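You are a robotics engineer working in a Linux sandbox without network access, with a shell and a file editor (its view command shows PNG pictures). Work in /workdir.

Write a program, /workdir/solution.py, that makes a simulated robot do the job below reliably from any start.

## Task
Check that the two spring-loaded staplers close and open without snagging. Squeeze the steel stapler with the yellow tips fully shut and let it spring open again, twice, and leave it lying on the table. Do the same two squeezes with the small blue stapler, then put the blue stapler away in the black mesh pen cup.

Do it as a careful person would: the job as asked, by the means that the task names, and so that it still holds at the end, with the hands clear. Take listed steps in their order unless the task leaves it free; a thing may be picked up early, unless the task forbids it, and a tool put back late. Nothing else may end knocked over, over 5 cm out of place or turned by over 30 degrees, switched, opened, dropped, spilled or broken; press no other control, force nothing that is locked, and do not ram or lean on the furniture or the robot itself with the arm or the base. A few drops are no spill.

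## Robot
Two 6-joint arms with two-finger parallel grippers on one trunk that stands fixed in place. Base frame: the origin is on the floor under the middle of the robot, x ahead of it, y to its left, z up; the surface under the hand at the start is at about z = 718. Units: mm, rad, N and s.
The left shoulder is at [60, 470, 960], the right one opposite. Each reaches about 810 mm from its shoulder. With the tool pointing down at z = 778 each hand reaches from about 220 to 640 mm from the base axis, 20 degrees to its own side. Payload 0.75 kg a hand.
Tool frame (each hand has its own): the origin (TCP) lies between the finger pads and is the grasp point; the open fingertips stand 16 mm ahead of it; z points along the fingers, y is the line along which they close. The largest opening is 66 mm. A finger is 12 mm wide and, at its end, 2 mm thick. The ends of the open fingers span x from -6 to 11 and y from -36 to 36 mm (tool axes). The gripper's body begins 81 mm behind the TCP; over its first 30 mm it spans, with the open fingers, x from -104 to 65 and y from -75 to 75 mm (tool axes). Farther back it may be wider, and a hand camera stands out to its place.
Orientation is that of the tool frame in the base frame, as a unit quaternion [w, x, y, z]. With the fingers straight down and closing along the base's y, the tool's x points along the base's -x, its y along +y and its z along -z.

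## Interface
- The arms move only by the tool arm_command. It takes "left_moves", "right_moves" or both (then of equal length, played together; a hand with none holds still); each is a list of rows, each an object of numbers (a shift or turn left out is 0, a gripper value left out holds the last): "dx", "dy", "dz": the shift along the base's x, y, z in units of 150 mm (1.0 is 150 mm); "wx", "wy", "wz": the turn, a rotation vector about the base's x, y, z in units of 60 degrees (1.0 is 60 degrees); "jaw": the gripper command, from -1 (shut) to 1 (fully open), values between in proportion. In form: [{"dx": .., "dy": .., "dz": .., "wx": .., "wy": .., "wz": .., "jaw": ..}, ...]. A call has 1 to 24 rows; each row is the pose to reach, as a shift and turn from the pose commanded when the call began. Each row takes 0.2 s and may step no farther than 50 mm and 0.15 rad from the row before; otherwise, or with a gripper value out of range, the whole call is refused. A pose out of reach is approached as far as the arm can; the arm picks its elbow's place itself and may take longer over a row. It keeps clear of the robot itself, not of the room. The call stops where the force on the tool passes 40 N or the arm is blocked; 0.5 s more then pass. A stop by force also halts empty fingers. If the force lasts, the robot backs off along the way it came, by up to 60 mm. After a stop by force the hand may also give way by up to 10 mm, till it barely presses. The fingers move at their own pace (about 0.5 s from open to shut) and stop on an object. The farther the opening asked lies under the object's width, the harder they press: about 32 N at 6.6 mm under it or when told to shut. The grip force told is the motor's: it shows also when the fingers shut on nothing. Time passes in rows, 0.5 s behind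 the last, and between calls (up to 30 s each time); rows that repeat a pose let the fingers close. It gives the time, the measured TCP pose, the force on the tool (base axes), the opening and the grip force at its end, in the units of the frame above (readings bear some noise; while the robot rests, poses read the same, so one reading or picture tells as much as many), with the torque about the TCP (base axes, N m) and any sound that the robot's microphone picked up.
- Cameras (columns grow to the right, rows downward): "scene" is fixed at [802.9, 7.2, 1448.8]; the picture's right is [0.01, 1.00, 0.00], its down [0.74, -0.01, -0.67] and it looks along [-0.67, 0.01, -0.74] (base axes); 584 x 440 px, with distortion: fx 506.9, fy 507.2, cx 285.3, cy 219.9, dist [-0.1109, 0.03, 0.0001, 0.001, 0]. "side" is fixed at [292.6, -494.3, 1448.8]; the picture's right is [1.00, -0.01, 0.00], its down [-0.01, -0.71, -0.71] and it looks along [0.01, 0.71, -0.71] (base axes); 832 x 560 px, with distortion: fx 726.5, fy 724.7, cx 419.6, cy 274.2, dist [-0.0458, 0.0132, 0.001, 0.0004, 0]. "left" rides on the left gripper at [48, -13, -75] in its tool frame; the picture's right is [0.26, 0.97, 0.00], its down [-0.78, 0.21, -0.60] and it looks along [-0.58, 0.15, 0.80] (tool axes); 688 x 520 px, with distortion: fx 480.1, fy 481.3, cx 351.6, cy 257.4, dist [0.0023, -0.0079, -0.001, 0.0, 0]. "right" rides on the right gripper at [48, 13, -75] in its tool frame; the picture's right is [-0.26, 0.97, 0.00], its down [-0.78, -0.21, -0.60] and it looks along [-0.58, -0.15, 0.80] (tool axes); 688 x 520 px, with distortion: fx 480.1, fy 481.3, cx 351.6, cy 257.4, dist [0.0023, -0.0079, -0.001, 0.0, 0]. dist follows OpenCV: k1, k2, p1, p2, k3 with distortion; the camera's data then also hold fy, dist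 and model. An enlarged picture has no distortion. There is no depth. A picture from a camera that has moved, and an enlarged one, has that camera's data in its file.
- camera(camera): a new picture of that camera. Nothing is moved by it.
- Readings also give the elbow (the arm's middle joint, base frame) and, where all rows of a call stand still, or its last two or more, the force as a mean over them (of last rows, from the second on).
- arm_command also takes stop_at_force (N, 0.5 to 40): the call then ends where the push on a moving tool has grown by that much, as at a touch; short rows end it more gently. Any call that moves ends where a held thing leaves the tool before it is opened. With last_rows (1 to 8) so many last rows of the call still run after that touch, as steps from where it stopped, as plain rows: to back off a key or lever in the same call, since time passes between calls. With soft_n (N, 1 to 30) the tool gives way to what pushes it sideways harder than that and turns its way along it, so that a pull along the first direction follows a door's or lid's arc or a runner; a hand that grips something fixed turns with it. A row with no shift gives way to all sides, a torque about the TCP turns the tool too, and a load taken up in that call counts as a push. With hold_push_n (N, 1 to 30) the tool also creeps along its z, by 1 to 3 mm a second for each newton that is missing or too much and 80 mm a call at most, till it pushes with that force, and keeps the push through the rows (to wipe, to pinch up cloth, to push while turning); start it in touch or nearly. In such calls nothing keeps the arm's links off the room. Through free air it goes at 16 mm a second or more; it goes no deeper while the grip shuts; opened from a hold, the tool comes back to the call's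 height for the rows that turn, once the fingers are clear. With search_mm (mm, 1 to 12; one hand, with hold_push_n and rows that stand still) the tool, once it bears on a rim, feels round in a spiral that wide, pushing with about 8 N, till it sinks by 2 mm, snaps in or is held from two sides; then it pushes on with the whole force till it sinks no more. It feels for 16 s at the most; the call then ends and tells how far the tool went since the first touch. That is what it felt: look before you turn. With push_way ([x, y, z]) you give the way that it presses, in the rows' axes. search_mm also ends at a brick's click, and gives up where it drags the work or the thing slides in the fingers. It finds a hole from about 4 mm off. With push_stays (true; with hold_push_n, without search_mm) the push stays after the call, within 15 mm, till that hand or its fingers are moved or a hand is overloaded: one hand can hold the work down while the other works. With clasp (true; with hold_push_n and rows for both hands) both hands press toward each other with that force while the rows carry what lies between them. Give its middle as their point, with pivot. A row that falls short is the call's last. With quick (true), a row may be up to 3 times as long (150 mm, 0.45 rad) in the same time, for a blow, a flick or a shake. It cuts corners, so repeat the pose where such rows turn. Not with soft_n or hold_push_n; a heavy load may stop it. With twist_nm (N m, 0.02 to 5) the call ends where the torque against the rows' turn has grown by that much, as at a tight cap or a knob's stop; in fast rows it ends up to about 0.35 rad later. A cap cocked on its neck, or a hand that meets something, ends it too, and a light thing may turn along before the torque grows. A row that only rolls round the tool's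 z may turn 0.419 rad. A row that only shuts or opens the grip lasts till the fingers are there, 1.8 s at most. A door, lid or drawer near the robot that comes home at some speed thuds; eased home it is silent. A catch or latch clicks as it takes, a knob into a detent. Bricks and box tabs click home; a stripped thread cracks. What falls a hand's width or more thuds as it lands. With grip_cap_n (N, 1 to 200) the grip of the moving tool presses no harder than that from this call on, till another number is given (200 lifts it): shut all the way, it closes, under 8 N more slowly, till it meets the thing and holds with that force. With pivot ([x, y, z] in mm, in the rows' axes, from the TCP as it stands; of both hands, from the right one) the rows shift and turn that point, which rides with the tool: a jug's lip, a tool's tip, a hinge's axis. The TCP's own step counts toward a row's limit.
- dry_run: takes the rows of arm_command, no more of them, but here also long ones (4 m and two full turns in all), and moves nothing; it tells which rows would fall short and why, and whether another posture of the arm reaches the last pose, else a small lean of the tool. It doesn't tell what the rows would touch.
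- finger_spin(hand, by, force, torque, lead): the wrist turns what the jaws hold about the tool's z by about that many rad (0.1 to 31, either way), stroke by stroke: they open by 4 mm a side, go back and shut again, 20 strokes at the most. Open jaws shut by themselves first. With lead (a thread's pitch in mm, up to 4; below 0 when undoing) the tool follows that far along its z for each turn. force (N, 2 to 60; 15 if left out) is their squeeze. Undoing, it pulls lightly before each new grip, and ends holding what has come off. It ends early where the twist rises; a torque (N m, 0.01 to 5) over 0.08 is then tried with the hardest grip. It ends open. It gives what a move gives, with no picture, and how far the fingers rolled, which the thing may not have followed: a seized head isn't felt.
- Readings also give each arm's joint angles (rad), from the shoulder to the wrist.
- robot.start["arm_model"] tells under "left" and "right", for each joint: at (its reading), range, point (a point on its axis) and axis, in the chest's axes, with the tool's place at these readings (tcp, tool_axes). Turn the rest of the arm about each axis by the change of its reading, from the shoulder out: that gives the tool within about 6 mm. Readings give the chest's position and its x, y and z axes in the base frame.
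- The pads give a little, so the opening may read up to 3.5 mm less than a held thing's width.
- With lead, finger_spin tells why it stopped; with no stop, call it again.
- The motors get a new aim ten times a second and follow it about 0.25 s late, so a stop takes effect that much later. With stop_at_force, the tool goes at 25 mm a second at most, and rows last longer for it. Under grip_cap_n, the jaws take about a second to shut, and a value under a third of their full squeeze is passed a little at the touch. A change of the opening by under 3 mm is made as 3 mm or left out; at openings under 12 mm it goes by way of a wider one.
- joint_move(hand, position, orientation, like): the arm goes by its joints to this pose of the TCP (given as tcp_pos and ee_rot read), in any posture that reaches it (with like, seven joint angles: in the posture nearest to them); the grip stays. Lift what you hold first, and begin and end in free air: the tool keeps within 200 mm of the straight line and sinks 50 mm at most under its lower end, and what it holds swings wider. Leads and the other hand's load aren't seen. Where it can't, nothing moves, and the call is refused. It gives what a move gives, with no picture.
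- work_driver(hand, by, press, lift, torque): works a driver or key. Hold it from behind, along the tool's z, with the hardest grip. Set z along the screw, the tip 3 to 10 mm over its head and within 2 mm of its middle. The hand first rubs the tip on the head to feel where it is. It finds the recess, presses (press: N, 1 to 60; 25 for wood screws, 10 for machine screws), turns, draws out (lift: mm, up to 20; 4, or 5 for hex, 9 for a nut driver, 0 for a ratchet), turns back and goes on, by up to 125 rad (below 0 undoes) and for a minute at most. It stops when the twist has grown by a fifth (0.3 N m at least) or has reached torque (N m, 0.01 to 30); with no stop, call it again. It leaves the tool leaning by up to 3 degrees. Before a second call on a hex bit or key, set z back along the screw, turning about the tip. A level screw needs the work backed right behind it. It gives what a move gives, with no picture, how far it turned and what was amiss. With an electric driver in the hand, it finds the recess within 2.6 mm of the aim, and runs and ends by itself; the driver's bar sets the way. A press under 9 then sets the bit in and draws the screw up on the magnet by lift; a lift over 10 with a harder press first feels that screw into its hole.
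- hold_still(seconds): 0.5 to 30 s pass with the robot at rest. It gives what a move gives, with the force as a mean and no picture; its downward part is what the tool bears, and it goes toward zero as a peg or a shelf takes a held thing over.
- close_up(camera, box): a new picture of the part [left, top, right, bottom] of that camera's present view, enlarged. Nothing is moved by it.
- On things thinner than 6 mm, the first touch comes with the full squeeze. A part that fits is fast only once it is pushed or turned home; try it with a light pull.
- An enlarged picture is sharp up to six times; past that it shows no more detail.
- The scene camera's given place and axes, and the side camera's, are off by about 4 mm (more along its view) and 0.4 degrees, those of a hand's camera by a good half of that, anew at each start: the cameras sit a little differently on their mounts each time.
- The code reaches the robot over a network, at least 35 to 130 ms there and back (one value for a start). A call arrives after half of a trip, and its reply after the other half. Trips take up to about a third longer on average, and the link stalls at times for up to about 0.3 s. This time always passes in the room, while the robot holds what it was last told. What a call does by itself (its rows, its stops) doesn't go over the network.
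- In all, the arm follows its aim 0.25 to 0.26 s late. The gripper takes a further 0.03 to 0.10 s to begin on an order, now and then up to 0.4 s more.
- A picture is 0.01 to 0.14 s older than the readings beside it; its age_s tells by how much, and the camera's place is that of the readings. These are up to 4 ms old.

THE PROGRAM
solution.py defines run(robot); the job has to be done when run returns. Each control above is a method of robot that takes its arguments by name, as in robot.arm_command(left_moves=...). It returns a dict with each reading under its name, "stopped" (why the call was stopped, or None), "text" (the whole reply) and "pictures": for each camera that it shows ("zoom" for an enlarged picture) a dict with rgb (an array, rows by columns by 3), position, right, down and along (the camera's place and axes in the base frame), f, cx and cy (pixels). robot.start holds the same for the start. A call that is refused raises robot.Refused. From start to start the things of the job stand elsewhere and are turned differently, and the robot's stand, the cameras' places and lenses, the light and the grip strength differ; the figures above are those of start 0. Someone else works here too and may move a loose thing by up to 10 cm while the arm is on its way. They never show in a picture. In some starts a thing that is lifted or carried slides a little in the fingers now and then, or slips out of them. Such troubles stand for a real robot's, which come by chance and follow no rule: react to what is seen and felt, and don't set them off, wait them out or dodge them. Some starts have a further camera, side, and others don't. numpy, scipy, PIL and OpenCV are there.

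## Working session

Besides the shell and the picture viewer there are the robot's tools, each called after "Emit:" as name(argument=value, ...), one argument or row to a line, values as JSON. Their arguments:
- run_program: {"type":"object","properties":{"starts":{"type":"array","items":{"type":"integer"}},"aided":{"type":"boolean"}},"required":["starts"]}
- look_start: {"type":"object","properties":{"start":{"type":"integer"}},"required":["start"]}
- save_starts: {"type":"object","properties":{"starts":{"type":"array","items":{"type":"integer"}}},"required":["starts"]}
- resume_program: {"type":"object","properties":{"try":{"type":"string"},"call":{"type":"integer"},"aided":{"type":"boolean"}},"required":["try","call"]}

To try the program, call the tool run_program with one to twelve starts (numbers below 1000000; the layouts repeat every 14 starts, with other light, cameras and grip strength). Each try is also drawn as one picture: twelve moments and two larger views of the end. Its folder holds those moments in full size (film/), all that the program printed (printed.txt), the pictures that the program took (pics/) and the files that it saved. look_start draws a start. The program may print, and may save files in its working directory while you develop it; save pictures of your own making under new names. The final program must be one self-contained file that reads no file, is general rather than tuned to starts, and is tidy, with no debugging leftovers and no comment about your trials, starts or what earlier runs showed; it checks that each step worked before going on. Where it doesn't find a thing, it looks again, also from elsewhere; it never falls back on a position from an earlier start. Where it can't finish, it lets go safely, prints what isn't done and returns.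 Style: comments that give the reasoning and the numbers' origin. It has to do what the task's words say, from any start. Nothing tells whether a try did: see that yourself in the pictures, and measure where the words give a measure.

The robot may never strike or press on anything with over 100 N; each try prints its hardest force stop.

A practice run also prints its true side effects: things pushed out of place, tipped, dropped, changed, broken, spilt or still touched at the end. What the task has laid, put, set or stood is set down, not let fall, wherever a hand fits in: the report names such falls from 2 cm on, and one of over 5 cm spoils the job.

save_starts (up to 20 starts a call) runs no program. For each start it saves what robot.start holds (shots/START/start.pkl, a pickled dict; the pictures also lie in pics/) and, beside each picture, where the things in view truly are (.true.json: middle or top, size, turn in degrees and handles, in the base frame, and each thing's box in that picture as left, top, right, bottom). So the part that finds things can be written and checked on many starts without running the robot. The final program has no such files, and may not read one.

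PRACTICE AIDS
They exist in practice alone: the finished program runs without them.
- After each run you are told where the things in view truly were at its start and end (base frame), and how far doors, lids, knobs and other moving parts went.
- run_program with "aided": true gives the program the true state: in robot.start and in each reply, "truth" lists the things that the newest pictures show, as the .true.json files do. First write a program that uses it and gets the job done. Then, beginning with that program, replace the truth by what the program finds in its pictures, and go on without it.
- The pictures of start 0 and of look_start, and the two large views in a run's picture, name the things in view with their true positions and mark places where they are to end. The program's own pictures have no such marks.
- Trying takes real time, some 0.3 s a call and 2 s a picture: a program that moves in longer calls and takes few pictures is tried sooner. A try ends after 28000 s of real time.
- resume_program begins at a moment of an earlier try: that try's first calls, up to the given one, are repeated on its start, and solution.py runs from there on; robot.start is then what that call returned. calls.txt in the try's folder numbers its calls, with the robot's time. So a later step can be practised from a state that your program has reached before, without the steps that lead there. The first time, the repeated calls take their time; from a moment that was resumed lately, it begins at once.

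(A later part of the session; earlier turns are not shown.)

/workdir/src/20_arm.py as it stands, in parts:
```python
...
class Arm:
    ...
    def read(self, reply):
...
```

Emit:
run_program(
  starts=[1,2,3,5,7,8,11,12,13],
  aided=true,
)

```text
start 1: the program ran to its end; ended at 297 s after 204 calls; force stops 0; side effects: none; picture: runs/022_start1/film.png
truly, at the start (base frame, mm): steel stapler arm middle [431.0, 138.0, 736.0], turned to -0.0 degrees (shut 0.0, open 13.0); small blue stapler arm middle [533.0, -109.0, 732.0], turned to -0.0 degrees (shut 0.0, open 13.0); small blue stapler middle [533.0, -109.0, 722.0], turned -146.0 degrees; black mesh pen cup middle [629.0, -66.0, 758.0], turned 15.0 degrees; steel stapler middle [431.0, 138.0, 722.0], turned -85.0 degrees; white fluted cup middle [526.0, 260.0, 750.0], turned -85.0 degrees; tiny off-white bottle cap middle [710.0, 145.0, 754.0], turned -85.0 degrees
truly, at the end (base frame, mm): steel stapler arm middle [432.0, 138.0, 736.0], turned to -0.0 degrees (shut 0.0, open 13.0); small blue stapler arm middle [635.0, -67.0, 745.0], turned to -0.0 degrees (shut 0.0, open 13.0); small blue stapler middle [644.0, -69.0, 745.0], turned -14.0 degrees; black mesh pen cup middle [629.0, -66.0, 758.0], turned 15.0 degrees; white fluted cup middle [526.0, 260.0, 750.0], turned -85.0 degrees; steel stapler middle [432.0, 138.0, 722.0], turned -86.0 degrees; teaspoon middle [562.0, -489.0, 719.0], turned -79.0 degrees; kettle base middle [639.0, -312.0, 726.0], turned -85.0 degrees; small purple bottle cap middle [644.0, -151.0, 775.0], turned -85.0 degrees; small purple bottle middle [644.0, -151.0, 745.0], turned -85.0 degrees
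truly, parts that move: steel stapler arm turns from 0 (shut) to 13 (open) degrees: -0 at the start, -0 to 13 on the way, -0 at the end; small blue stapler arm turns from 0 (shut) to 13 (open) degrees: -0 at the start, -0 to 13 on the way, -0 at the end
The steel stapler shut and sprang open twice without snagging.
Done: squeezing the steel stapler twice.
The blue stapler shut and sprang open twice without snagging.
Done: squeezing the blue stapler twice.
Done: putting the blue stapler in the pen cup.

start 2: the program ran to its end; ended at 304 s after 208 calls; force stops 0; side effects: none; picture: runs/022_start2/film.png
truly, at the start (base frame, mm): steel stapler arm middle [442.0, 63.0, 742.0], turned to -0.0 degrees (shut 0.0, open 13.0); small blue stapler arm middle [352.0, -209.0, 738.0], turned to -0.0 degrees (shut 0.0, open 13.0); small blue stapler middle [353.0, -209.0, 727.0], turned 26.0 degrees; black mesh pen cup middle [501.0, -122.0, 767.0], turned 100.0 degrees; small purple bottle cap middle [415.0, -242.0, 779.0], turned -97.0 degrees; steel stapler middle [442.0, 63.0, 727.0], turned -97.0 degrees; tiny off-white bottle cap middle [540.0, 35.0, 758.0], turned -97.0 degrees; small purple bottle middle [415.0, -242.0, 749.0], turned -97.0 degrees; tiny off-white bottle middle [540.0, 35.0, 739.0], turned -97.0 degrees; white fluted cup middle [560.0, 164.0, 753.0], turned -97.0 degrees
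truly, at the end (base frame, mm): steel stapler arm middle [443.0, 61.0, 742.0], turned to -0.0 degrees (shut 0.0, open 13.0); small blue stapler arm middle [504.0, -120.0, 759.0], turned to -0.0 degrees (shut 0.0, open 13.0); small blue stapler middle [513.0, -116.0, 753.0], turned -155.0 degrees; black mesh pen cup middle [504.0, -124.0, 767.0], turned 100.0 degrees; small purple bottle cap middle [415.0, -242.0, 779.0], turned -97.0 degrees; small purple bottle middle [415.0, -242.0, 749.0], turned -97.0 degrees; kettle base middle [555.0, -420.0, 729.0], turned -97.0 degrees; white fluted cup middle [560.0, 164.0, 753.0], turned -97.0 degrees; steel stapler middle [443.0, 61.0, 727.0], turned -96.0 degrees; teaspoon middle [443.0, -577.0, 723.0], turned -91.0 degrees; tiny off-white bottle cap middle [540.0, 35.0, 758.0], turned -97.0 degrees; tiny off-white bottle middle [540.0, 35.0, 739.0], turned -97.0 degrees
truly, parts that move: steel stapler arm turns from 0 (shut) to 13 (open) degrees: -0 at the start, -0 to 13 on the way, -0 at the end; small blue stapler arm turns from 0 (shut) to 13 (open) degrees: -0 at the start, -0 to 13 on the way, -0 at the end; kettle lid turns from 0 (shut) to 85 (open) degrees: -0 at the start, -0 to -0 on the way, -0 at the end; kettle switch turns from 0 (shut) to 12 (open) degrees: -0 at the start, -0 to -0 on the way, -0 at the end
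The steel stapler shut and sprang open twice without snagging.
Done: squeezing the steel stapler twice.
The blue stapler shut and sprang open twice without snagging.
Done: squeezing the blue stapler twice.
Done: putting the blue stapler in the pen cup.

start 3: the program ran to its end; ended at 330 s after 217 calls; force stops 0; side effects: none; picture: runs/022_start3/film.png
truly, at the start (base frame, mm): steel stapler arm middle [371.0, 118.0, 749.0], turned to -0.0 degrees (shut 0.0, open 13.0); small blue stapler arm middle [330.0, -47.0, 745.0], turned to -0.0 degrees (shut 0.0, open 13.0); small blue stapler middle [330.0, -47.0, 734.0], turned 61.0 degrees; black mesh pen cup middle [546.0, -45.0, 772.0], turned -64.0 degrees; steel stapler middle [372.0, 118.0, 734.0], turned -96.0 degrees; small purple bottle cap middle [536.0, -207.0, 791.0], turned -96.0 degrees; white fluted cup middle [488.0, 221.0, 761.0], turned -96.0 degrees; small purple bottle middle [536.0, -207.0, 759.0], turned -96.0 degrees; kettle base middle [491.0, -363.0, 737.0], turned -96.0 degrees; tiny off-white bottle cap middle [656.0, 72.0, 769.0], turned -96.0 degrees; tiny off-white bottle middle [656.0, 72.0, 748.0], turned -96.0 degrees
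truly, at the end (base frame, mm): steel stapler arm middle [375.0, 115.0, 749.0], turned to -0.0 degrees (shut 0.0, open 13.0); small blue stapler arm middle [546.0, -47.0, 749.0], turned to -0.0 degrees (shut 0.0, open 13.0); small blue stapler middle [546.0, -46.0, 738.0], turned 67.0 degrees; black mesh pen cup middle [548.0, -42.0, 772.0], turned -65.0 degrees; white fluted cup middle [488.0, 221.0, 761.0], turned -96.0 degrees; kettle base middle [491.0, -363.0, 737.0], turned -96.0 degrees; small purple bottle cap middle [536.0, -207.0, 791.0], turned -96.0 degrees; small purple bottle middle [536.0, -207.0, 759.0], turned -96.0 degrees; teaspoon middle [381.0, -522.0, 730.0], turned -90.0 degrees; steel stapler middle [375.0, 115.0, 734.0], turned -97.0 degrees; lid middle [570.0, -658.0, 877.0], turned -111.0 degrees; sponge middle [419.0, -652.0, 740.0]
truly, parts that move: steel stapler arm turns from 0 (shut) to 13 (open) degrees: -0 at the start, -0 to 13 on the way, -0 at the end; small blue stapler arm turns from 0 (shut) to 13 (open) degrees: -0 at the start, -0 to 13 on the way, -0 at the end
The steel stapler shut and sprang open twice without snagging.
Done: squeezing the steel stapler twice.
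Trouble: the blue stapler is not where it was seen before.
The blue stapler shut and sprang open twice without snagging.
Done: squeezing the blue stapler twice.
Done: putting the blue stapler in the pen cup.

start 5: the program ran to its end; ended at 344 s after 230 calls; force stops 0; side effects: none; picture: runs/022_start5/film.png
truly, at the start (base frame, mm): steel stapler arm middle [444.0, 147.0, 750.0], turned to -0.0 degrees (shut 0.0, open 13.0); small blue stapler arm middle [280.0, -93.0, 746.0], turned to -0.0 degrees (shut 0.0, open 13.0); small blue stapler middle [280.0, -93.0, 735.0], turned -97.0 degrees; black mesh pen cup middle [515.0, -34.0, 775.0], turned -37.0 degrees; small purple bottle cap middle [396.0, -158.0, 788.0], turned -91.0 degrees; small purple bottle middle [396.0, -158.0, 758.0], turned -91.0 degrees; tiny off-white bottle cap middle [491.0, 131.0, 767.0], turned -91.0 degrees; steel stapler middle [444.0, 147.0, 735.0], turned -91.0 degrees; tiny off-white bottle middle [491.0, 131.0, 747.0], turned -91.0 degrees; white fluted cup middle [551.0, 260.0, 761.0], turned -91.0 degrees; kettle base middle [606.0, -321.0, 737.0], turned -91.0 degrees
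truly, at the end (base frame, mm): steel stapler arm middle [446.0, 146.0, 750.0], turned to -0.0 degrees (shut 0.0, open 13.0); small blue stapler arm middle [514.0, -35.0, 750.0], turned to -0.0 degrees (shut 0.0, open 13.0); small blue stapler middle [514.0, -35.0, 739.0], turned -145.0 degrees; black mesh pen cup middle [517.0, -32.0, 775.0], turned -37.0 degrees; small purple bottle cap middle [396.0, -158.0, 788.0], turned -91.0 degrees; small purple bottle middle [396.0, -158.0, 758.0], turned -91.0 degrees; white fluted cup middle [551.0, 260.0, 761.0], turned -91.0 degrees; tiny off-white bottle cap middle [491.0, 131.0, 767.0], turned -91.0 degrees; steel stapler middle [446.0, 146.0, 735.0], turned -91.0 degrees; tiny off-white bottle middle [491.0, 131.0, 747.0], turned -91.0 degrees; teaspoon middle [510.0, -490.0, 731.0], turned -85.0 degrees; kettle base middle [606.0, -321.0, 737.0], turned -91.0 degrees
truly, parts that move: steel stapler arm turns from 0 (shut) to 13 (open) degrees: -0 at the start, -0 to 13 on the way, -0 at the end; small blue stapler arm turns from 0 (shut) to 13 (open) degrees: -0 at the start, -0 to 13 on the way, -0 at the end; table stationery drawer slides from 0 (shut) to 280 (open) mm: 0 at the start, 0 to 0 on the way, 0 at the end
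The steel stapler shut and sprang open twice without snagging.
Done: squeezing the steel stapler twice.
Trouble: the blue stapler is not where it was seen before.
The blue stapler shut and sprang open twice without snagging.
Done: squeezing the blue stapler twice.
Done: putting the blue stapler in the pen cup.

start 7: the program ran to its end; ended at 364 s after 229 calls; force stops 0; side effects: none; picture: runs/022_start7/film.png
truly, at the start (base frame, mm): steel stapler arm middle [382.0, 115.0, 750.0], turned to -0.0 degrees (shut 0.0, open 13.0); small blue stapler arm middle [275.0, -166.0, 746.0], turned to -0.0 degrees (shut 0.0, open 13.0); small blue stapler middle [275.0, -167.0, 734.0], turned -26.0 degrees; black mesh pen cup middle [595.0, -69.0, 774.0], turned 131.0 degrees; small purple bottle cap middle [445.0, -187.0, 795.0], turned -86.0 degrees; small purple bottle middle [445.0, -187.0, 761.0], turned -86.0 degrees; steel stapler middle [382.0, 115.0, 734.0], turned -86.0 degrees; tiny off-white bottle cap middle [516.0, 108.0, 772.0], turned -86.0 degrees; tiny off-white bottle middle [516.0, 108.0, 750.0], turned -86.0 degrees; white fluted cup middle [479.0, 236.0, 761.0], turned -86.0 degrees; kettle base middle [582.0, -339.0, 737.0], turned -86.0 degrees
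truly, at the end (base frame, mm): steel stapler arm middle [387.0, 114.0, 750.0], turned to -0.0 degrees (shut 0.0, open 13.0); small blue stapler arm middle [596.0, -73.0, 759.0], turned to -0.0 degrees (shut 0.0, open 13.0); small blue stapler middle [602.0, -64.0, 759.0], turned 54.0 degrees; black mesh pen cup middle [595.0, -69.0, 774.0], turned 131.0 degrees; small purple bottle cap middle [445.0, -187.0, 795.0], turned -86.0 degrees; white fluted cup middle [479.0, 236.0, 761.0], turned -86.0 degrees; small purple bottle middle [445.0, -187.0, 761.0], turned -86.0 degrees; steel stapler middle [387.0, 114.0, 734.0], turned -87.0 degrees; tiny off-white bottle cap middle [516.0, 108.0, 772.0], turned -86.0 degrees; kettle base middle [582.0, -339.0, 737.0], turned -86.0 degrees; teaspoon middle [501.0, -514.0, 731.0], turned -80.0 degrees; tiny off-white bottle middle [516.0, 108.0, 750.0], turned -86.0 degrees
truly, parts that move: steel stapler arm turns from 0 (shut) to 13 (open) degrees: -0 at the start, -0 to 13 on the way, -0 at the end; small blue stapler arm turns from 0 (shut) to 13 (open) degrees: -0 at the start, -0 to 13 on the way, -0 at the end; kettle lid turns from 0 (shut) to 85 (open) degrees: -0 at the start, -0 to -0 on the way, -0 at the end; kettle switch turns from 0 (shut) to 12 (open) degrees: -0 at the start, -0 to -0 on the way, -0 at the end
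The steel stapler shut and sprang open twice without snagging.
Done: squeezing the steel stapler twice.
Trouble: the blue stapler is not where it was seen before.
The blue stapler shut and sprang open twice without snagging.
Done: squeezing the blue stapler twice.
Done: putting the blue stapler in the pen cup.

start 8: the program ran to its end; ended at 293 s after 197 calls; force stops 0; side effects: none; picture: runs/022_start8/film.png
truly, at the start (base frame, mm): steel stapler arm middle [378.0, 100.0, 735.0], turned to -0.0 degrees (shut 0.0, open 13.0); small blue stapler arm middle [317.0, 6.0, 731.0], turned to -0.0 degrees (shut 0.0, open 13.0); small blue stapler middle [317.0, 6.0, 721.0], turned -164.0 degrees; black mesh pen cup middle [495.0, -154.0, 758.0], turned -173.0 degrees; steel stapler middle [379.0, 100.0, 721.0], turned -91.0 degrees; small purple bottle cap middle [418.0, -207.0, 773.0], turned -92.0 degrees; tiny off-white bottle cap middle [515.0, 80.0, 752.0], turned -92.0 degrees; white fluted cup middle [487.0, 211.0, 748.0], turned -92.0 degrees; tiny off-white bottle middle [515.0, 80.0, 733.0], turned -92.0 degrees; small purple bottle middle [418.0, -207.0, 743.0], turned -92.0 degrees; kettle base middle [536.0, -370.0, 724.0], turned -92.0 degrees
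truly, at the end (base frame, mm): steel stapler arm middle [378.0, 100.0, 735.0], turned to -0.0 degrees (shut 0.0, open 13.0); small blue stapler arm middle [501.0, -155.0, 735.0], turned to -0.0 degrees (shut 0.0, open 13.0); small blue stapler middle [502.0, -154.0, 725.0], turned 61.0 degrees; black mesh pen cup middle [498.0, -150.0, 758.0], turned -173.0 degrees; small purple bottle cap middle [418.0, -207.0, 773.0], turned -92.0 degrees; small purple bottle middle [418.0, -207.0, 743.0], turned -92.0 degrees; white fluted cup middle [487.0, 211.0, 748.0], turned -92.0 degrees; kettle base middle [536.0, -370.0, 724.0], turned -92.0 degrees; steel stapler middle [378.0, 101.0, 721.0], turned -91.0 degrees; teaspoon middle [440.0, -538.0, 718.0], turned -86.0 degrees; tiny off-white bottle cap middle [515.0, 80.0, 752.0], turned -92.0 degrees; tiny off-white bottle middle [515.0, 80.0, 733.0], turned -92.0 degrees
truly, parts that move: steel stapler arm turns from 0 (shut) to 13 (open) degrees: -0 at the start, -0 to 13 on the way, -0 at the end; small blue stapler arm turns from 0 (shut) to 13 (open) degrees: -0 at the start, -0 to 13 on the way, -0 at the end
The steel stapler shut and sprang open twice without snagging.
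Done: squeezing the steel stapler twice.
The blue stapler shut and sprang open twice without snagging.
Done: squeezing the blue stapler twice.
Done: putting the blue stapler in the pen cup.

start 11: the program ran to its end; ended at 342 s after 231 calls; force stops 0; side effects: none; picture: runs/022_start11/film.png
truly, at the start (base frame, mm): steel stapler arm middle [414.0, 119.0, 739.0], turned to -0.0 degrees (shut 0.0, open 13.0); small blue stapler arm middle [238.0, -105.0, 735.0], turned to -0.0 degrees (shut 0.0, open 13.0); small blue stapler middle [238.0, -105.0, 723.0], turned -169.0 degrees; black mesh pen cup middle [456.0, -17.0, 765.0], turned -92.0 degrees; steel stapler middle [414.0, 119.0, 723.0], turned -95.0 degrees; tiny off-white bottle cap middle [543.0, 92.0, 758.0], turned -95.0 degrees; tiny off-white bottle middle [543.0, 92.0, 737.0], turned -95.0 degrees; white fluted cup middle [529.0, 223.0, 749.0], turned -95.0 degrees; small purple bottle cap middle [427.0, -189.0, 780.0], turned -95.0 degrees; small purple bottle middle [427.0, -189.0, 748.0], turned -95.0 degrees
truly, at the end (base frame, mm): steel stapler arm middle [421.0, 118.0, 739.0], turned to -0.0 degrees (shut 0.0, open 13.0); small blue stapler arm middle [450.0, -17.0, 749.0], turned to -0.0 degrees (shut 0.0, open 13.0); small blue stapler middle [461.0, -12.0, 749.0], turned 27.0 degrees; black mesh pen cup middle [456.0, -17.0, 765.0], turned -92.0 degrees; small purple bottle cap middle [427.0, -189.0, 780.0], turned -95.0 degrees; small purple bottle middle [427.0, -189.0, 748.0], turned -95.0 degrees; white fluted cup middle [529.0, 223.0, 749.0], turned -95.0 degrees; kettle base middle [540.0, -360.0, 726.0], turned -95.0 degrees; steel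 stapler middle [421.0, 118.0, 723.0], turned -95.0 degrees; teaspoon middle [433.0, -521.0, 719.0], turned -89.0 degrees; tiny off-white bottle cap middle [543.0, 92.0, 758.0], turned -95.0 degrees; tiny off-white bottle middle [543.0, 92.0, 737.0], turned -95.0 degrees; sponge middle [473.0, -650.0, 728.0]
truly, parts that move: steel stapler arm turns from 0 (shut) to 13 (open) degrees: -0 at the start, -0 to 13 on the way, -0 at the end; small blue stapler arm turns from 0 (shut) to 13 (open) degrees: -0 at the start, -0 to 13 on the way, -0 at the end; kettle lid turns from 0 (shut) to 85 (open) degrees: -0 at the start, -0 to -0 on the way, -0 at the end
The steel stapler shut and sprang open twice without snagging.
Done: squeezing the steel stapler twice.
Trouble: the blue stapler is not where it was seen before.
The blue stapler shut and sprang open twice without snagging.
Done: squeezing the blue stapler twice.
Done: putting the blue stapler in the pen cup.

start 12: the program ran to its end; ended at 291 s after 206 calls; force stops 0; side effects: none; picture: runs/022_start12/film.png
truly, at the start (base frame, mm): steel stapler arm middle [384.0, 113.0, 742.0], turned to -0.0 degrees (shut 0.0, open 13.0); small blue stapler arm middle [307.0, 20.0, 738.0], turned to -0.0 degrees (shut 0.0, open 13.0); small blue stapler middle [308.0, 20.0, 728.0], turned -65.0 degrees; black mesh pen cup middle [549.0, -6.0, 764.0], turned -85.0 degrees; small purple bottle cap middle [486.0, -145.0, 788.0], turned -88.0 degrees; small purple bottle middle [486.0, -145.0, 755.0], turned -88.0 degrees; steel stapler middle [384.0, 113.0, 728.0], turned -88.0 degrees; white fluted cup middle [486.0, 227.0, 755.0], turned -88.0 degrees; tiny off-white bottle cap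 middle [568.0, 147.0, 765.0], turned -88.0 degrees; tiny off-white bottle middle [568.0, 147.0, 743.0], turned -88.0 degrees
truly, at the end (base frame, mm): steel stapler arm middle [385.0, 111.0, 742.0], turned to -0.0 degrees (shut 0.0, open 13.0); small blue stapler arm middle [556.0, 13.0, 752.0], turned to -0.0 degrees (shut 0.0, open 13.0); small blue stapler middle [560.0, 3.0, 752.0], turned -150.0 degrees; black mesh pen cup middle [551.0, -4.0, 764.0], turned -84.0 degrees; white fluted cup middle [486.0, 227.0, 755.0], turned -88.0 degrees; small purple bottle cap middle [486.0, -145.0, 788.0], turned -88.0 degrees; small purple bottle middle [486.0, -145.0, 755.0], turned -88.0 degrees; steel stapler middle [386.0, 111.0, 728.0], turned -88.0 degrees; kettle base middle [567.0, -351.0, 732.0], turned -88.0 degrees; tiny off-white bottle cap middle [568.0, 147.0, 765.0], turned -88.0 degrees; teaspoon middle [480.0, -524.0, 726.0], turned -82.0 degrees; tiny off-white bottle middle [568.0, 147.0, 743.0], turned -88.0 degrees
truly, parts that move: steel stapler arm turns from 0 (shut) to 13 (open) degrees: -0 at the start, -0 to 13 on the way, -0 at the end; small blue stapler arm turns from 0 (shut) to 13 (open) degrees: -0 at the start, -0 to 13 on the way, -0 at the end; kettle lid turns from 0 (shut) to 85 (open) degrees: -0 at the start, -0 to -0 on the way, -0 at the end; kettle switch turns from 0 (shut) to 12 (open) degrees: -0 at the start, -0 to -0 on the way, -0 at the end
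The steel stapler shut and sprang open twice without snagging.
Done: squeezing the steel stapler twice.
The blue stapler shut and sprang open twice without snagging.
Done: squeezing the blue stapler twice.
Done: putting the blue stapler in the pen cup.

start 13: the program ran to its end; ended at 380 s after 242 calls; force stops 0; side effects: none; picture: runs/022_start13/film.png
truly, at the start (base frame, mm): steel stapler arm middle [401.0, 154.0, 738.0], turned to -0.0 degrees (shut 0.0, open 13.0); small blue stapler arm middle [486.0, 36.0, 735.0], turned to -0.0 degrees (shut 0.0, open 13.0); small blue stapler middle [486.0, 36.0, 724.0], turned 34.0 degrees; black mesh pen cup middle [641.0, -53.0, 762.0], turned 66.0 degrees; steel stapler middle [401.0, 154.0, 724.0], turned -90.0 degrees; small purple bottle cap middle [549.0, -152.0, 775.0], turned -90.0 degrees; white fluted cup middle [506.0, 268.0, 751.0], turned -90.0 degrees; small purple bottle middle [549.0, -152.0, 746.0], turned -90.0 degrees; tiny off-white bottle cap middle [639.0, 138.0, 755.0], turned -90.0 degrees; tiny off-white bottle middle [639.0, 138.0, 736.0], turned -90.0 degrees
truly, at the end (base frame, mm): steel stapler arm middle [403.0, 153.0, 738.0], turned to -0.0 degrees (shut 0.0, open 13.0); small blue stapler arm middle [638.0, -54.0, 747.0], turned to -0.0 degrees (shut 0.0, open 13.0); small blue stapler middle [645.0, -46.0, 748.0], turned 50.0 degrees; black mesh pen cup middle [640.0, -54.0, 762.0], turned 66.0 degrees; white fluted cup middle [506.0, 268.0, 751.0], turned -90.0 degrees; steel stapler middle [403.0, 153.0, 724.0], turned -90.0 degrees; teaspoon middle [479.0, -482.0, 720.0], turned -84.0 degrees; small purple bottle cap middle [549.0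, -152.0, 775.0], turned -90.0 degrees; kettle base middle [571.0, -312.0, 727.0], turned -90.0 degrees; small purple bottle middle [549.0, -152.0, 746.0], turned -90.0 degrees; sponge middle [531.0, -607.0, 730.0]; tiny off-white bottle cap middle [639.0, 138.0, 755.0], turned -90.0 degrees
truly, parts that move: steel stapler arm turns from 0 (shut) to 13 (open) degrees: -0 at the start, -0 to 13 on the way, -0 at the end; small blue stapler arm turns from 0 (shut) to 13 (open) degrees: -0 at the start, -0 to 13 on the way, -0 at the end; kettle lid turns from 0 (shut) to 85 (open) degrees: -0 at the start, -0 to -0 on the way, -0 at the end
The steel stapler shut and sprang open twice without snagging.
Done: squeezing the steel stapler twice.
Trouble: the blue stapler did not spring open.
The blue stapler shut and sprang open twice without snagging.
Done: squeezing the blue stapler twice.
Done: putting the blue stapler in the pen cup.
```

```bash
cd /workdir && cat > dev/pstat.py <<'E'
import sys,re,numpy as np
for d in sys.argv[1:]:
    T=open(d+'/log.txt').read();o=[]
    for l in T.split('\n'):
        if 'PRESSED' in l:
            m=re.search(r'(True|False) n (\d+) push (\d+) Fz (\d+) Fmax (\d+) h (\S+).*off \[(.*?)\] (\S+)( ang (\S+) tilt (\d+))?',l)
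            o.append(f"{'' if m[1]=='True' else 'FAIL '}F{m[5]} h{m[6]} o{max(map(float,m[7].split())):.0f}{'' if m[8]=='thud' else '-'}"+(f"{'' if m[10]=='13.0' else ' ANG'+m[10]} t{m[11]}" if m[9] else ''))
    print(d[5:].ljust(14),' | '.join(o))
E
python3 dev/pstat.py runs/022_start*; grep -h 'recheck\|TROUBLE' runs/022_start13/log.txt | cut -c1-70; grep -A32 'PLAN press' runs/022_start11/log.txt | cut -c1-130 | sed 's/  */ /g'| head -27; grep -h ' held\|at release' runs/022_start{2,8}/log.txt | sed 's/  */ /g'
```

```text
022_start1     F33 h0.0 o2 t0 | F30 h-0.1 o2 t0 | F32 h-1.5 o3 t1 | F34 h-1.8 o3 t1
022_start11    F33 h0.4 o3- t1 | F32 h0.6 o4 t2 | F32 h0.0 o2 t0 | F33 h-0.7 o2 t0
022_start12    F35 h0.2 o2 t1 | F36 h0.1 o3 t1 | F31 h0.1 o2- t1 | F27 h0.4 o3 t1
022_start13    F31 h3.2 o2 t0 | F33 h3.0 o2 t0 | F34 h1.8 o3 t1 | F29 h1.9 o3 t1
022_start2     F30 h-0.9 o2 t1 | F34 h-1.2 o2 t1 | F39 h-0.6 o2 t1 | F39 h-0.1 o2 t0
022_start3     F32 h-0.3 o2 t0 | F33 h-0.6 o2 t0 | F39 h0.5 o2 t0 | F33 h0.7 o2 t0
022_start5     F35 h-1.9 o2 t0 | F31 h-1.7 o2 t1 | F35 h0.1 o2 t0 | F34 h0.1 o2 t0
022_start7     F28 h0.8 o2 t1 | F33 h0.7 o2 t0 | F35 h0.3 o2 t0 | F38 h0.1 o2 t1
022_start8     F29 h0.8 o2 t0 | F31 h0.4 o1- t0 | F33 h3.2 o2- t0 | F36 h2.8 o3 t0
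  72 recheck 0.85 [-0.6  0.6 -1.1] [ 0.1 11. ] (193, 173, 0.2) [0.5 0.
  78 recheck 0.85 [-0.7  0.5  2. ] [ 0.1 14.2]  [0. 0. 0.]
 100 recheck 0.82 [-1.   0.2  0.5] [-0.  11.3]  [0. 0. 0.]
 122 recheck 0.87 [ 2.4 -1.   1. ] [ 0.1 13. ]  [0. 0. 0.]
 136 recheck 0.95 [-0.1 -0.   0.6] [ 0.3 16.2] (234, 202, 0.2) [-1.   
 143 recheck 0.88 [-0.3 -1.3  0.2] [ 0.  17.3]  [0. 0. 0.]
 171 recheck 0.9 [ 0.9 -1.2 -0.3] [-0.4 13.4]  [0. 0. 0.]
 197 recheck 0.87 [-0.2 -0.3 -1.7] [-0.   4.8]  [0. 0. 0.]
 197 TROUBLE the blue stapler did not spring open
 262 recheck 0.95 [-0.2 -0.1  0.1] [-0.  13.5] (239, 210, 0.19) [-0.  
 270 recheck 0.92 [ 0.2 -0.7  0.3] [ 0.1 14.9]  [0. 0. 0.]
 288 recheck 0.97 [ 0.  -0.   0.1] [-0.1 13. ] (226, 212, 0.14) [ 0.1 
 296 recheck 0.96 [ 0.4 -0.  -0.2] [-0.2 12.2]  [0. 0. 0.]
 52 PLAN press left cost 3 tilt 6 D 507 gap 17 [-0. 0.9 -0.3]
 70 recheck 0.9 [ 0. 0.3 -0. ] [ 0. 13.4] (204, 175, 0.27) [-0.2 0.1 0.5]
 76 recheck 0.89 [0.5 0.3 0.1] [ 0.2 13.6] [0. 0. 0.]
 81 push 0.0 h 22.2 sank 3.8 [-0.2 -2.5] [0.9 0. ] [ 3.4 -3.9 3.9] -0.0 0 [414.0, 119.0]
 82 push 0.0 h 19.3 sank 3.0 [-1.2 -3. ] [ 2. -0.3] [-6.7 6.9 7.3] -0.0 0 [414.0, 119.0]
 82 push 0.0 h 19.1 sank 0.2 [-0.5 -1.9] [ 2.5 -0.3] [-13.2 14.4 9. ] 0.1 0 [415.0, 119.0]
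 83 push 3.5 h 18.8 sank 0.2 [ 0.8 -0.8] [ 2.5 -0.3] [-2.2 1.1 9.2] 0.2 0 [416.0, 117.0]
 84 push 5.4 h 18.8 sank 0.0 [ 0.7 -0.8] [ 2.5 -0.3] [-1. -1.2 10.1] 0.3 0 [416.0, 117.0]
 85 push 7.7 h 17.5 sank 1.3 [ 0.3 -1.5] [ 2.9 -0.3] [-3. 3.6 12.2] 1.0 0 [416.0, 117.0]
 86 push 8.0 h 16.0 sank 1.5 [ 0.2 -2. ] [ 3.5 -0.3] [-6.5 5. 12.3] 2.2 1 [416.0, 117.0]
 86 push 9.0 h 13.8 sank 2.2 [ 0.6 -1.5] [ 3.8 -0.3] [-6.3 5.3 14.3] 3.6 0 [416.0, 117.0]
 87 push 9.0 h 11.8 sank 2.0 [ 0.4 -1.3] [ 4. -0.3] [-7.2 6.7 16.5] 5.2 0 [416.0, 118.0]
 88 push 9.9 h 9.9 sank 1.9 [ 0.4 -1.2] [ 4.1 -0.3] [-8.8 7.5 16.7] 6.6 0 [416.0, 118.0]
 89 push 10.7 h 8.4 sank 1.5 [ 0.4 -1. ] [ 4.2 -0.3] [-9.9 8.3 17.4] 7.6 0 [416.0, 118.0]
 89 push 12.1 h 7.4 sank 1.0 [ 0.3 -0.9] [ 4.2 -0.3] [-1.8 0.4 18. ] 8.3 0 [416.0, 118.0]
 90 push 13.9 h 6.9 sank 0.5 [ 0.3 -0.9] [ 4.2 -0.3] [-8.4 9. 18.1] 8.7 0 [416.0, 118.0]
 91 push 16.1 h 6.4 sank 0.5 [ 0.3 -1. ] [ 4.2 -0.3] [-2.1 0.7 20.4] 9.1 0 [416.0, 118.0]
 92 push 17.8 h 6.2 sank 0.2 [ 0.1 -1.1] [ 4.3 -0.3] [-6.6 4.5 20.4] 9.3 0 [416.0, 118.0]
 93 push 20.1 h 5.0 sank 1.3 [ 0.3 -1.6] [ 4.7 -0.3] [-5.5 4.1 22.4] 10.1 1 [416.0, 118.0]
 93 push 20.5 h 4.0 sank 1.0 [-0.2 -1.4] [ 4.9 -0.3] [-0.6 -0.8 23.9] 10.8 1 [416.0, 118.0]
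 94 push 22.2 h 2.8 sank 1.1 [-0.1 -1.2] [ 5. -0.3] [ 1.5 -3.2 23.1] 11.7 0 [416.0, 118.0]
 95 push 23.4 h 1.7 sank 1.1 [-0.5 -1.6] [ 5.3 -0.3] [-0.8 -1.1 25.7] 12.4 1 [416.0, 118.0]
 96 push 24.8 h 0.6 sank 1.1 [-0.6 -1.1] [ 5.4 -0.3] [ 3.8 -6.8 28.2] 13.0 0 [416.0, 118.0]
 96 push 26.2 h 0.5 sank 0.1 [-0.8 -1.1] [ 5.4 -0.3] [ 3.3 -3.3 31. ] 13.0 0 [416.0, 118.0]
 97 push 29.0 h 0.5 sank 0.0 [-0.7 -1.1] [ 5.4 -0.3] [ 0. -2.2 31.9] 13.0 0 [416.0, 118.0]
 98 push 31.2 h 0.4 sank 0.1 [-0.8 -1.2] [ 5.5 -0.3] [-0.8 -0.5 32.5] 13.0 1 [416.0, 118.0]
 98 PRESSED steel True n 23 push 31 Fz 32 Fmax 33 h 0.4 [ 1.1 1.1 0.1 -0. 0.1] off [1.2 3. ] - ang 13.0 tilt 1
 223 held [10.6 -4.8 10.4] [-35.6 -7.7 15.3] -0.0 42.0 [ 335.7 -208.5 729.5] cup [501.0, -122.0] 0
 225 held [ 9.4 -3.2 9.5] [-36.9 -3.5 14.2] -0.0 21.0 [ 336. -208.3 729.4] cup [501.0, -122.0] 0
 227 held [ 9. -3.6 9.7] [-37.9 -4. 13.9] -0.0 21.0 [ 337.4 -206.2 756.4] cup [501.0, -122.0] 0
 240 held [ 1.6 5.1 10.9] [-44.8 5.1 14.4] -0.0 20.8 [ 517.8 -113.2 880.9] cup [501.0, -122.0] 0
 248 at release [-0.5 -0.5 0.1] 20.8
 248 held [2.1 5.4 9.8] [-44.8 4.9 14.4] -0.0 20.8 [ 516.7 -113.9 800.7] cup [501.0, -122.0] 0
 250 held [-3.7 -0.2 38.2] [-49. 6.2 44.8] -0.0 29.8 [ 516.3 -113.7 800.5] cup [504.0, -124.0] 0
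 253 held [-21.3 -0.7 70.2] [-66.7 5.4 77.1] -0.0 29.8 [ 517.5 -113.8 837.1] cup [504.0, -124.0] 0
 209 held [-37.4 -0.9 36.4] [-5.9 -1.5 5.9] -0.0 41.7 [297.2 -1. 730.7] cup [495.0, -154.0] 0
 211 held [-36. -1.9 36.3] [-5. -1.5 5.9] -0.0 19.5 [298.2 0.3 731. ] cup [495.0, -154.0] 0
 212 held [-36.2 -1.4 36.2] [-4.9 -1.9 5.8] -0.0 19.5 [299.2 0.8 754.9] cup [495.0, -154.0] 0
 226 held [-32.5 2.8 38.1] [-3. 2.9 5.8] -0.0 19.5 [ 499.2 -142.4 858.9] cup [495.0, -154.0] 0
 234 at release [ 1.3 -1. 0.3] 19.5
 234 held [-31.9 3. 37.3] [-2.7 3.2 4.7] -0.0 19.5 [ 498.9 -144.3 778.7] cup [495.0, -153.0] 0
 236 held [-38.3 8. 59.4] [ 4. 6.5 48.5] -0.0 28.5 [ 499.7 -143.7 778.7] cup [498.0, -150.0] 0
 239 held [-45.6 9. 99.2] [-3.3 7.5 88.4] -0.0 28.5 [ 499. -143.1 819.3] cup [498.0, -150.0] 0
```

```bash
cd /workdir && cat > dev/stall.py <<'E'
import sys,re,numpy as np
np.set_printoptions(precision=1,suppress=True,linewidth=200)
P=[]
for d in sys.argv[1:]:
    cur=[]
    for l in open(d+'/log.txt'):
        if '   push ' in l:
            m=re.search(r'push +(\S+) h +(\S+) sank +(\S+) (.*)\] (\S+) (\d+) \[',l);F=np.array(m[4].split('[')[-1].split(),float)
            cur.append([float(m[1]),float(m[2]),float(m[3]),F[2],np.hypot(*F[:2]),float(m[5])])
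        elif 'PRESSED' in l: P.append((d,np.array(cur)));cur=[]
for n in (1,2,3):
    mv=[];sh=[]
    for d,A in P:
        for i in range(n,len(A)):
            if A[i,5]<12.5 and A[i,1]<5: mv.append((A[i-n,1]-A[i,1],A[i,5]))
            if A[i-n,5]>=13: sh.append(A[i-n,1]-A[i,1])
    mv.sort();print(n,'moving',len(mv),np.array(mv[:8]).T,'shut',len(sh),np.sort(sh)[::-1][:8])
print('Fz at shut',np.sort([A[np.argmax(A[:,5]>=13),3] for d,A in P]))
print('lateral',np.percentile(np.concatenate([A[-6:,4] for d,A in P]),[50,75,90,97,100]))
E
python3 dev/stall.py runs/022_start* runs/018_start*
```

```text
1 moving 301 [[ 0.   0.   0.1  0.1  0.1  0.2  0.2  0.2]
 [ 9.8 11.6 11.8  8.  10.2  8.2  9.4 12. ]] shut 129 [0.6 0.3 0.3 0.3 0.2 0.2 0.2 0.2]
2 moving 301 [[ 0.3  0.4  0.4  0.5  0.6  0.6  0.7  0.7]
 [ 8.2  9.8 10.7 10.2 12.4 11.2  9.7  9.8]] shut 62 [0.6 0.3 0.3 0.3 0.3 0.3 0.3 0.2]
3 moving 301 [[ 0.8  0.8  0.8  0.9  1.1  1.1  1.1  1.1]
 [10.1 10.7 11.2  9.8  9.8 11.8  8.2  9.8]] shut 13 [0.4 0.3 0.2 0.2 0.2 0.2 0.1 0.1]
Fz at shut [23.6 24.  24.  24.1 24.3 24.6 24.6 24.7 24.7 24.8 24.9 25.  25.  25.  25.1 25.1 25.1 25.6 25.9 25.9 26.  26.  26.  26.1 26.2 26.3 26.6 26.6 26.7 26.7 26.7 26.8 26.8 26.8 26.9 27.1 27.1 27.2 27.3
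 27.5 27.5 27.5 27.6 27.6 27.7 27.8 27.8 28.1 28.2 28.3 28.4 28.5 28.7 28.9 29.1 29.1 29.2 29.3 29.4 29.5 29.6 29.8 29.9 30.  30.1 30.5 30.9 32.5]
lateral [ 5.6  9.3 13.1 16.6 22.7]
```

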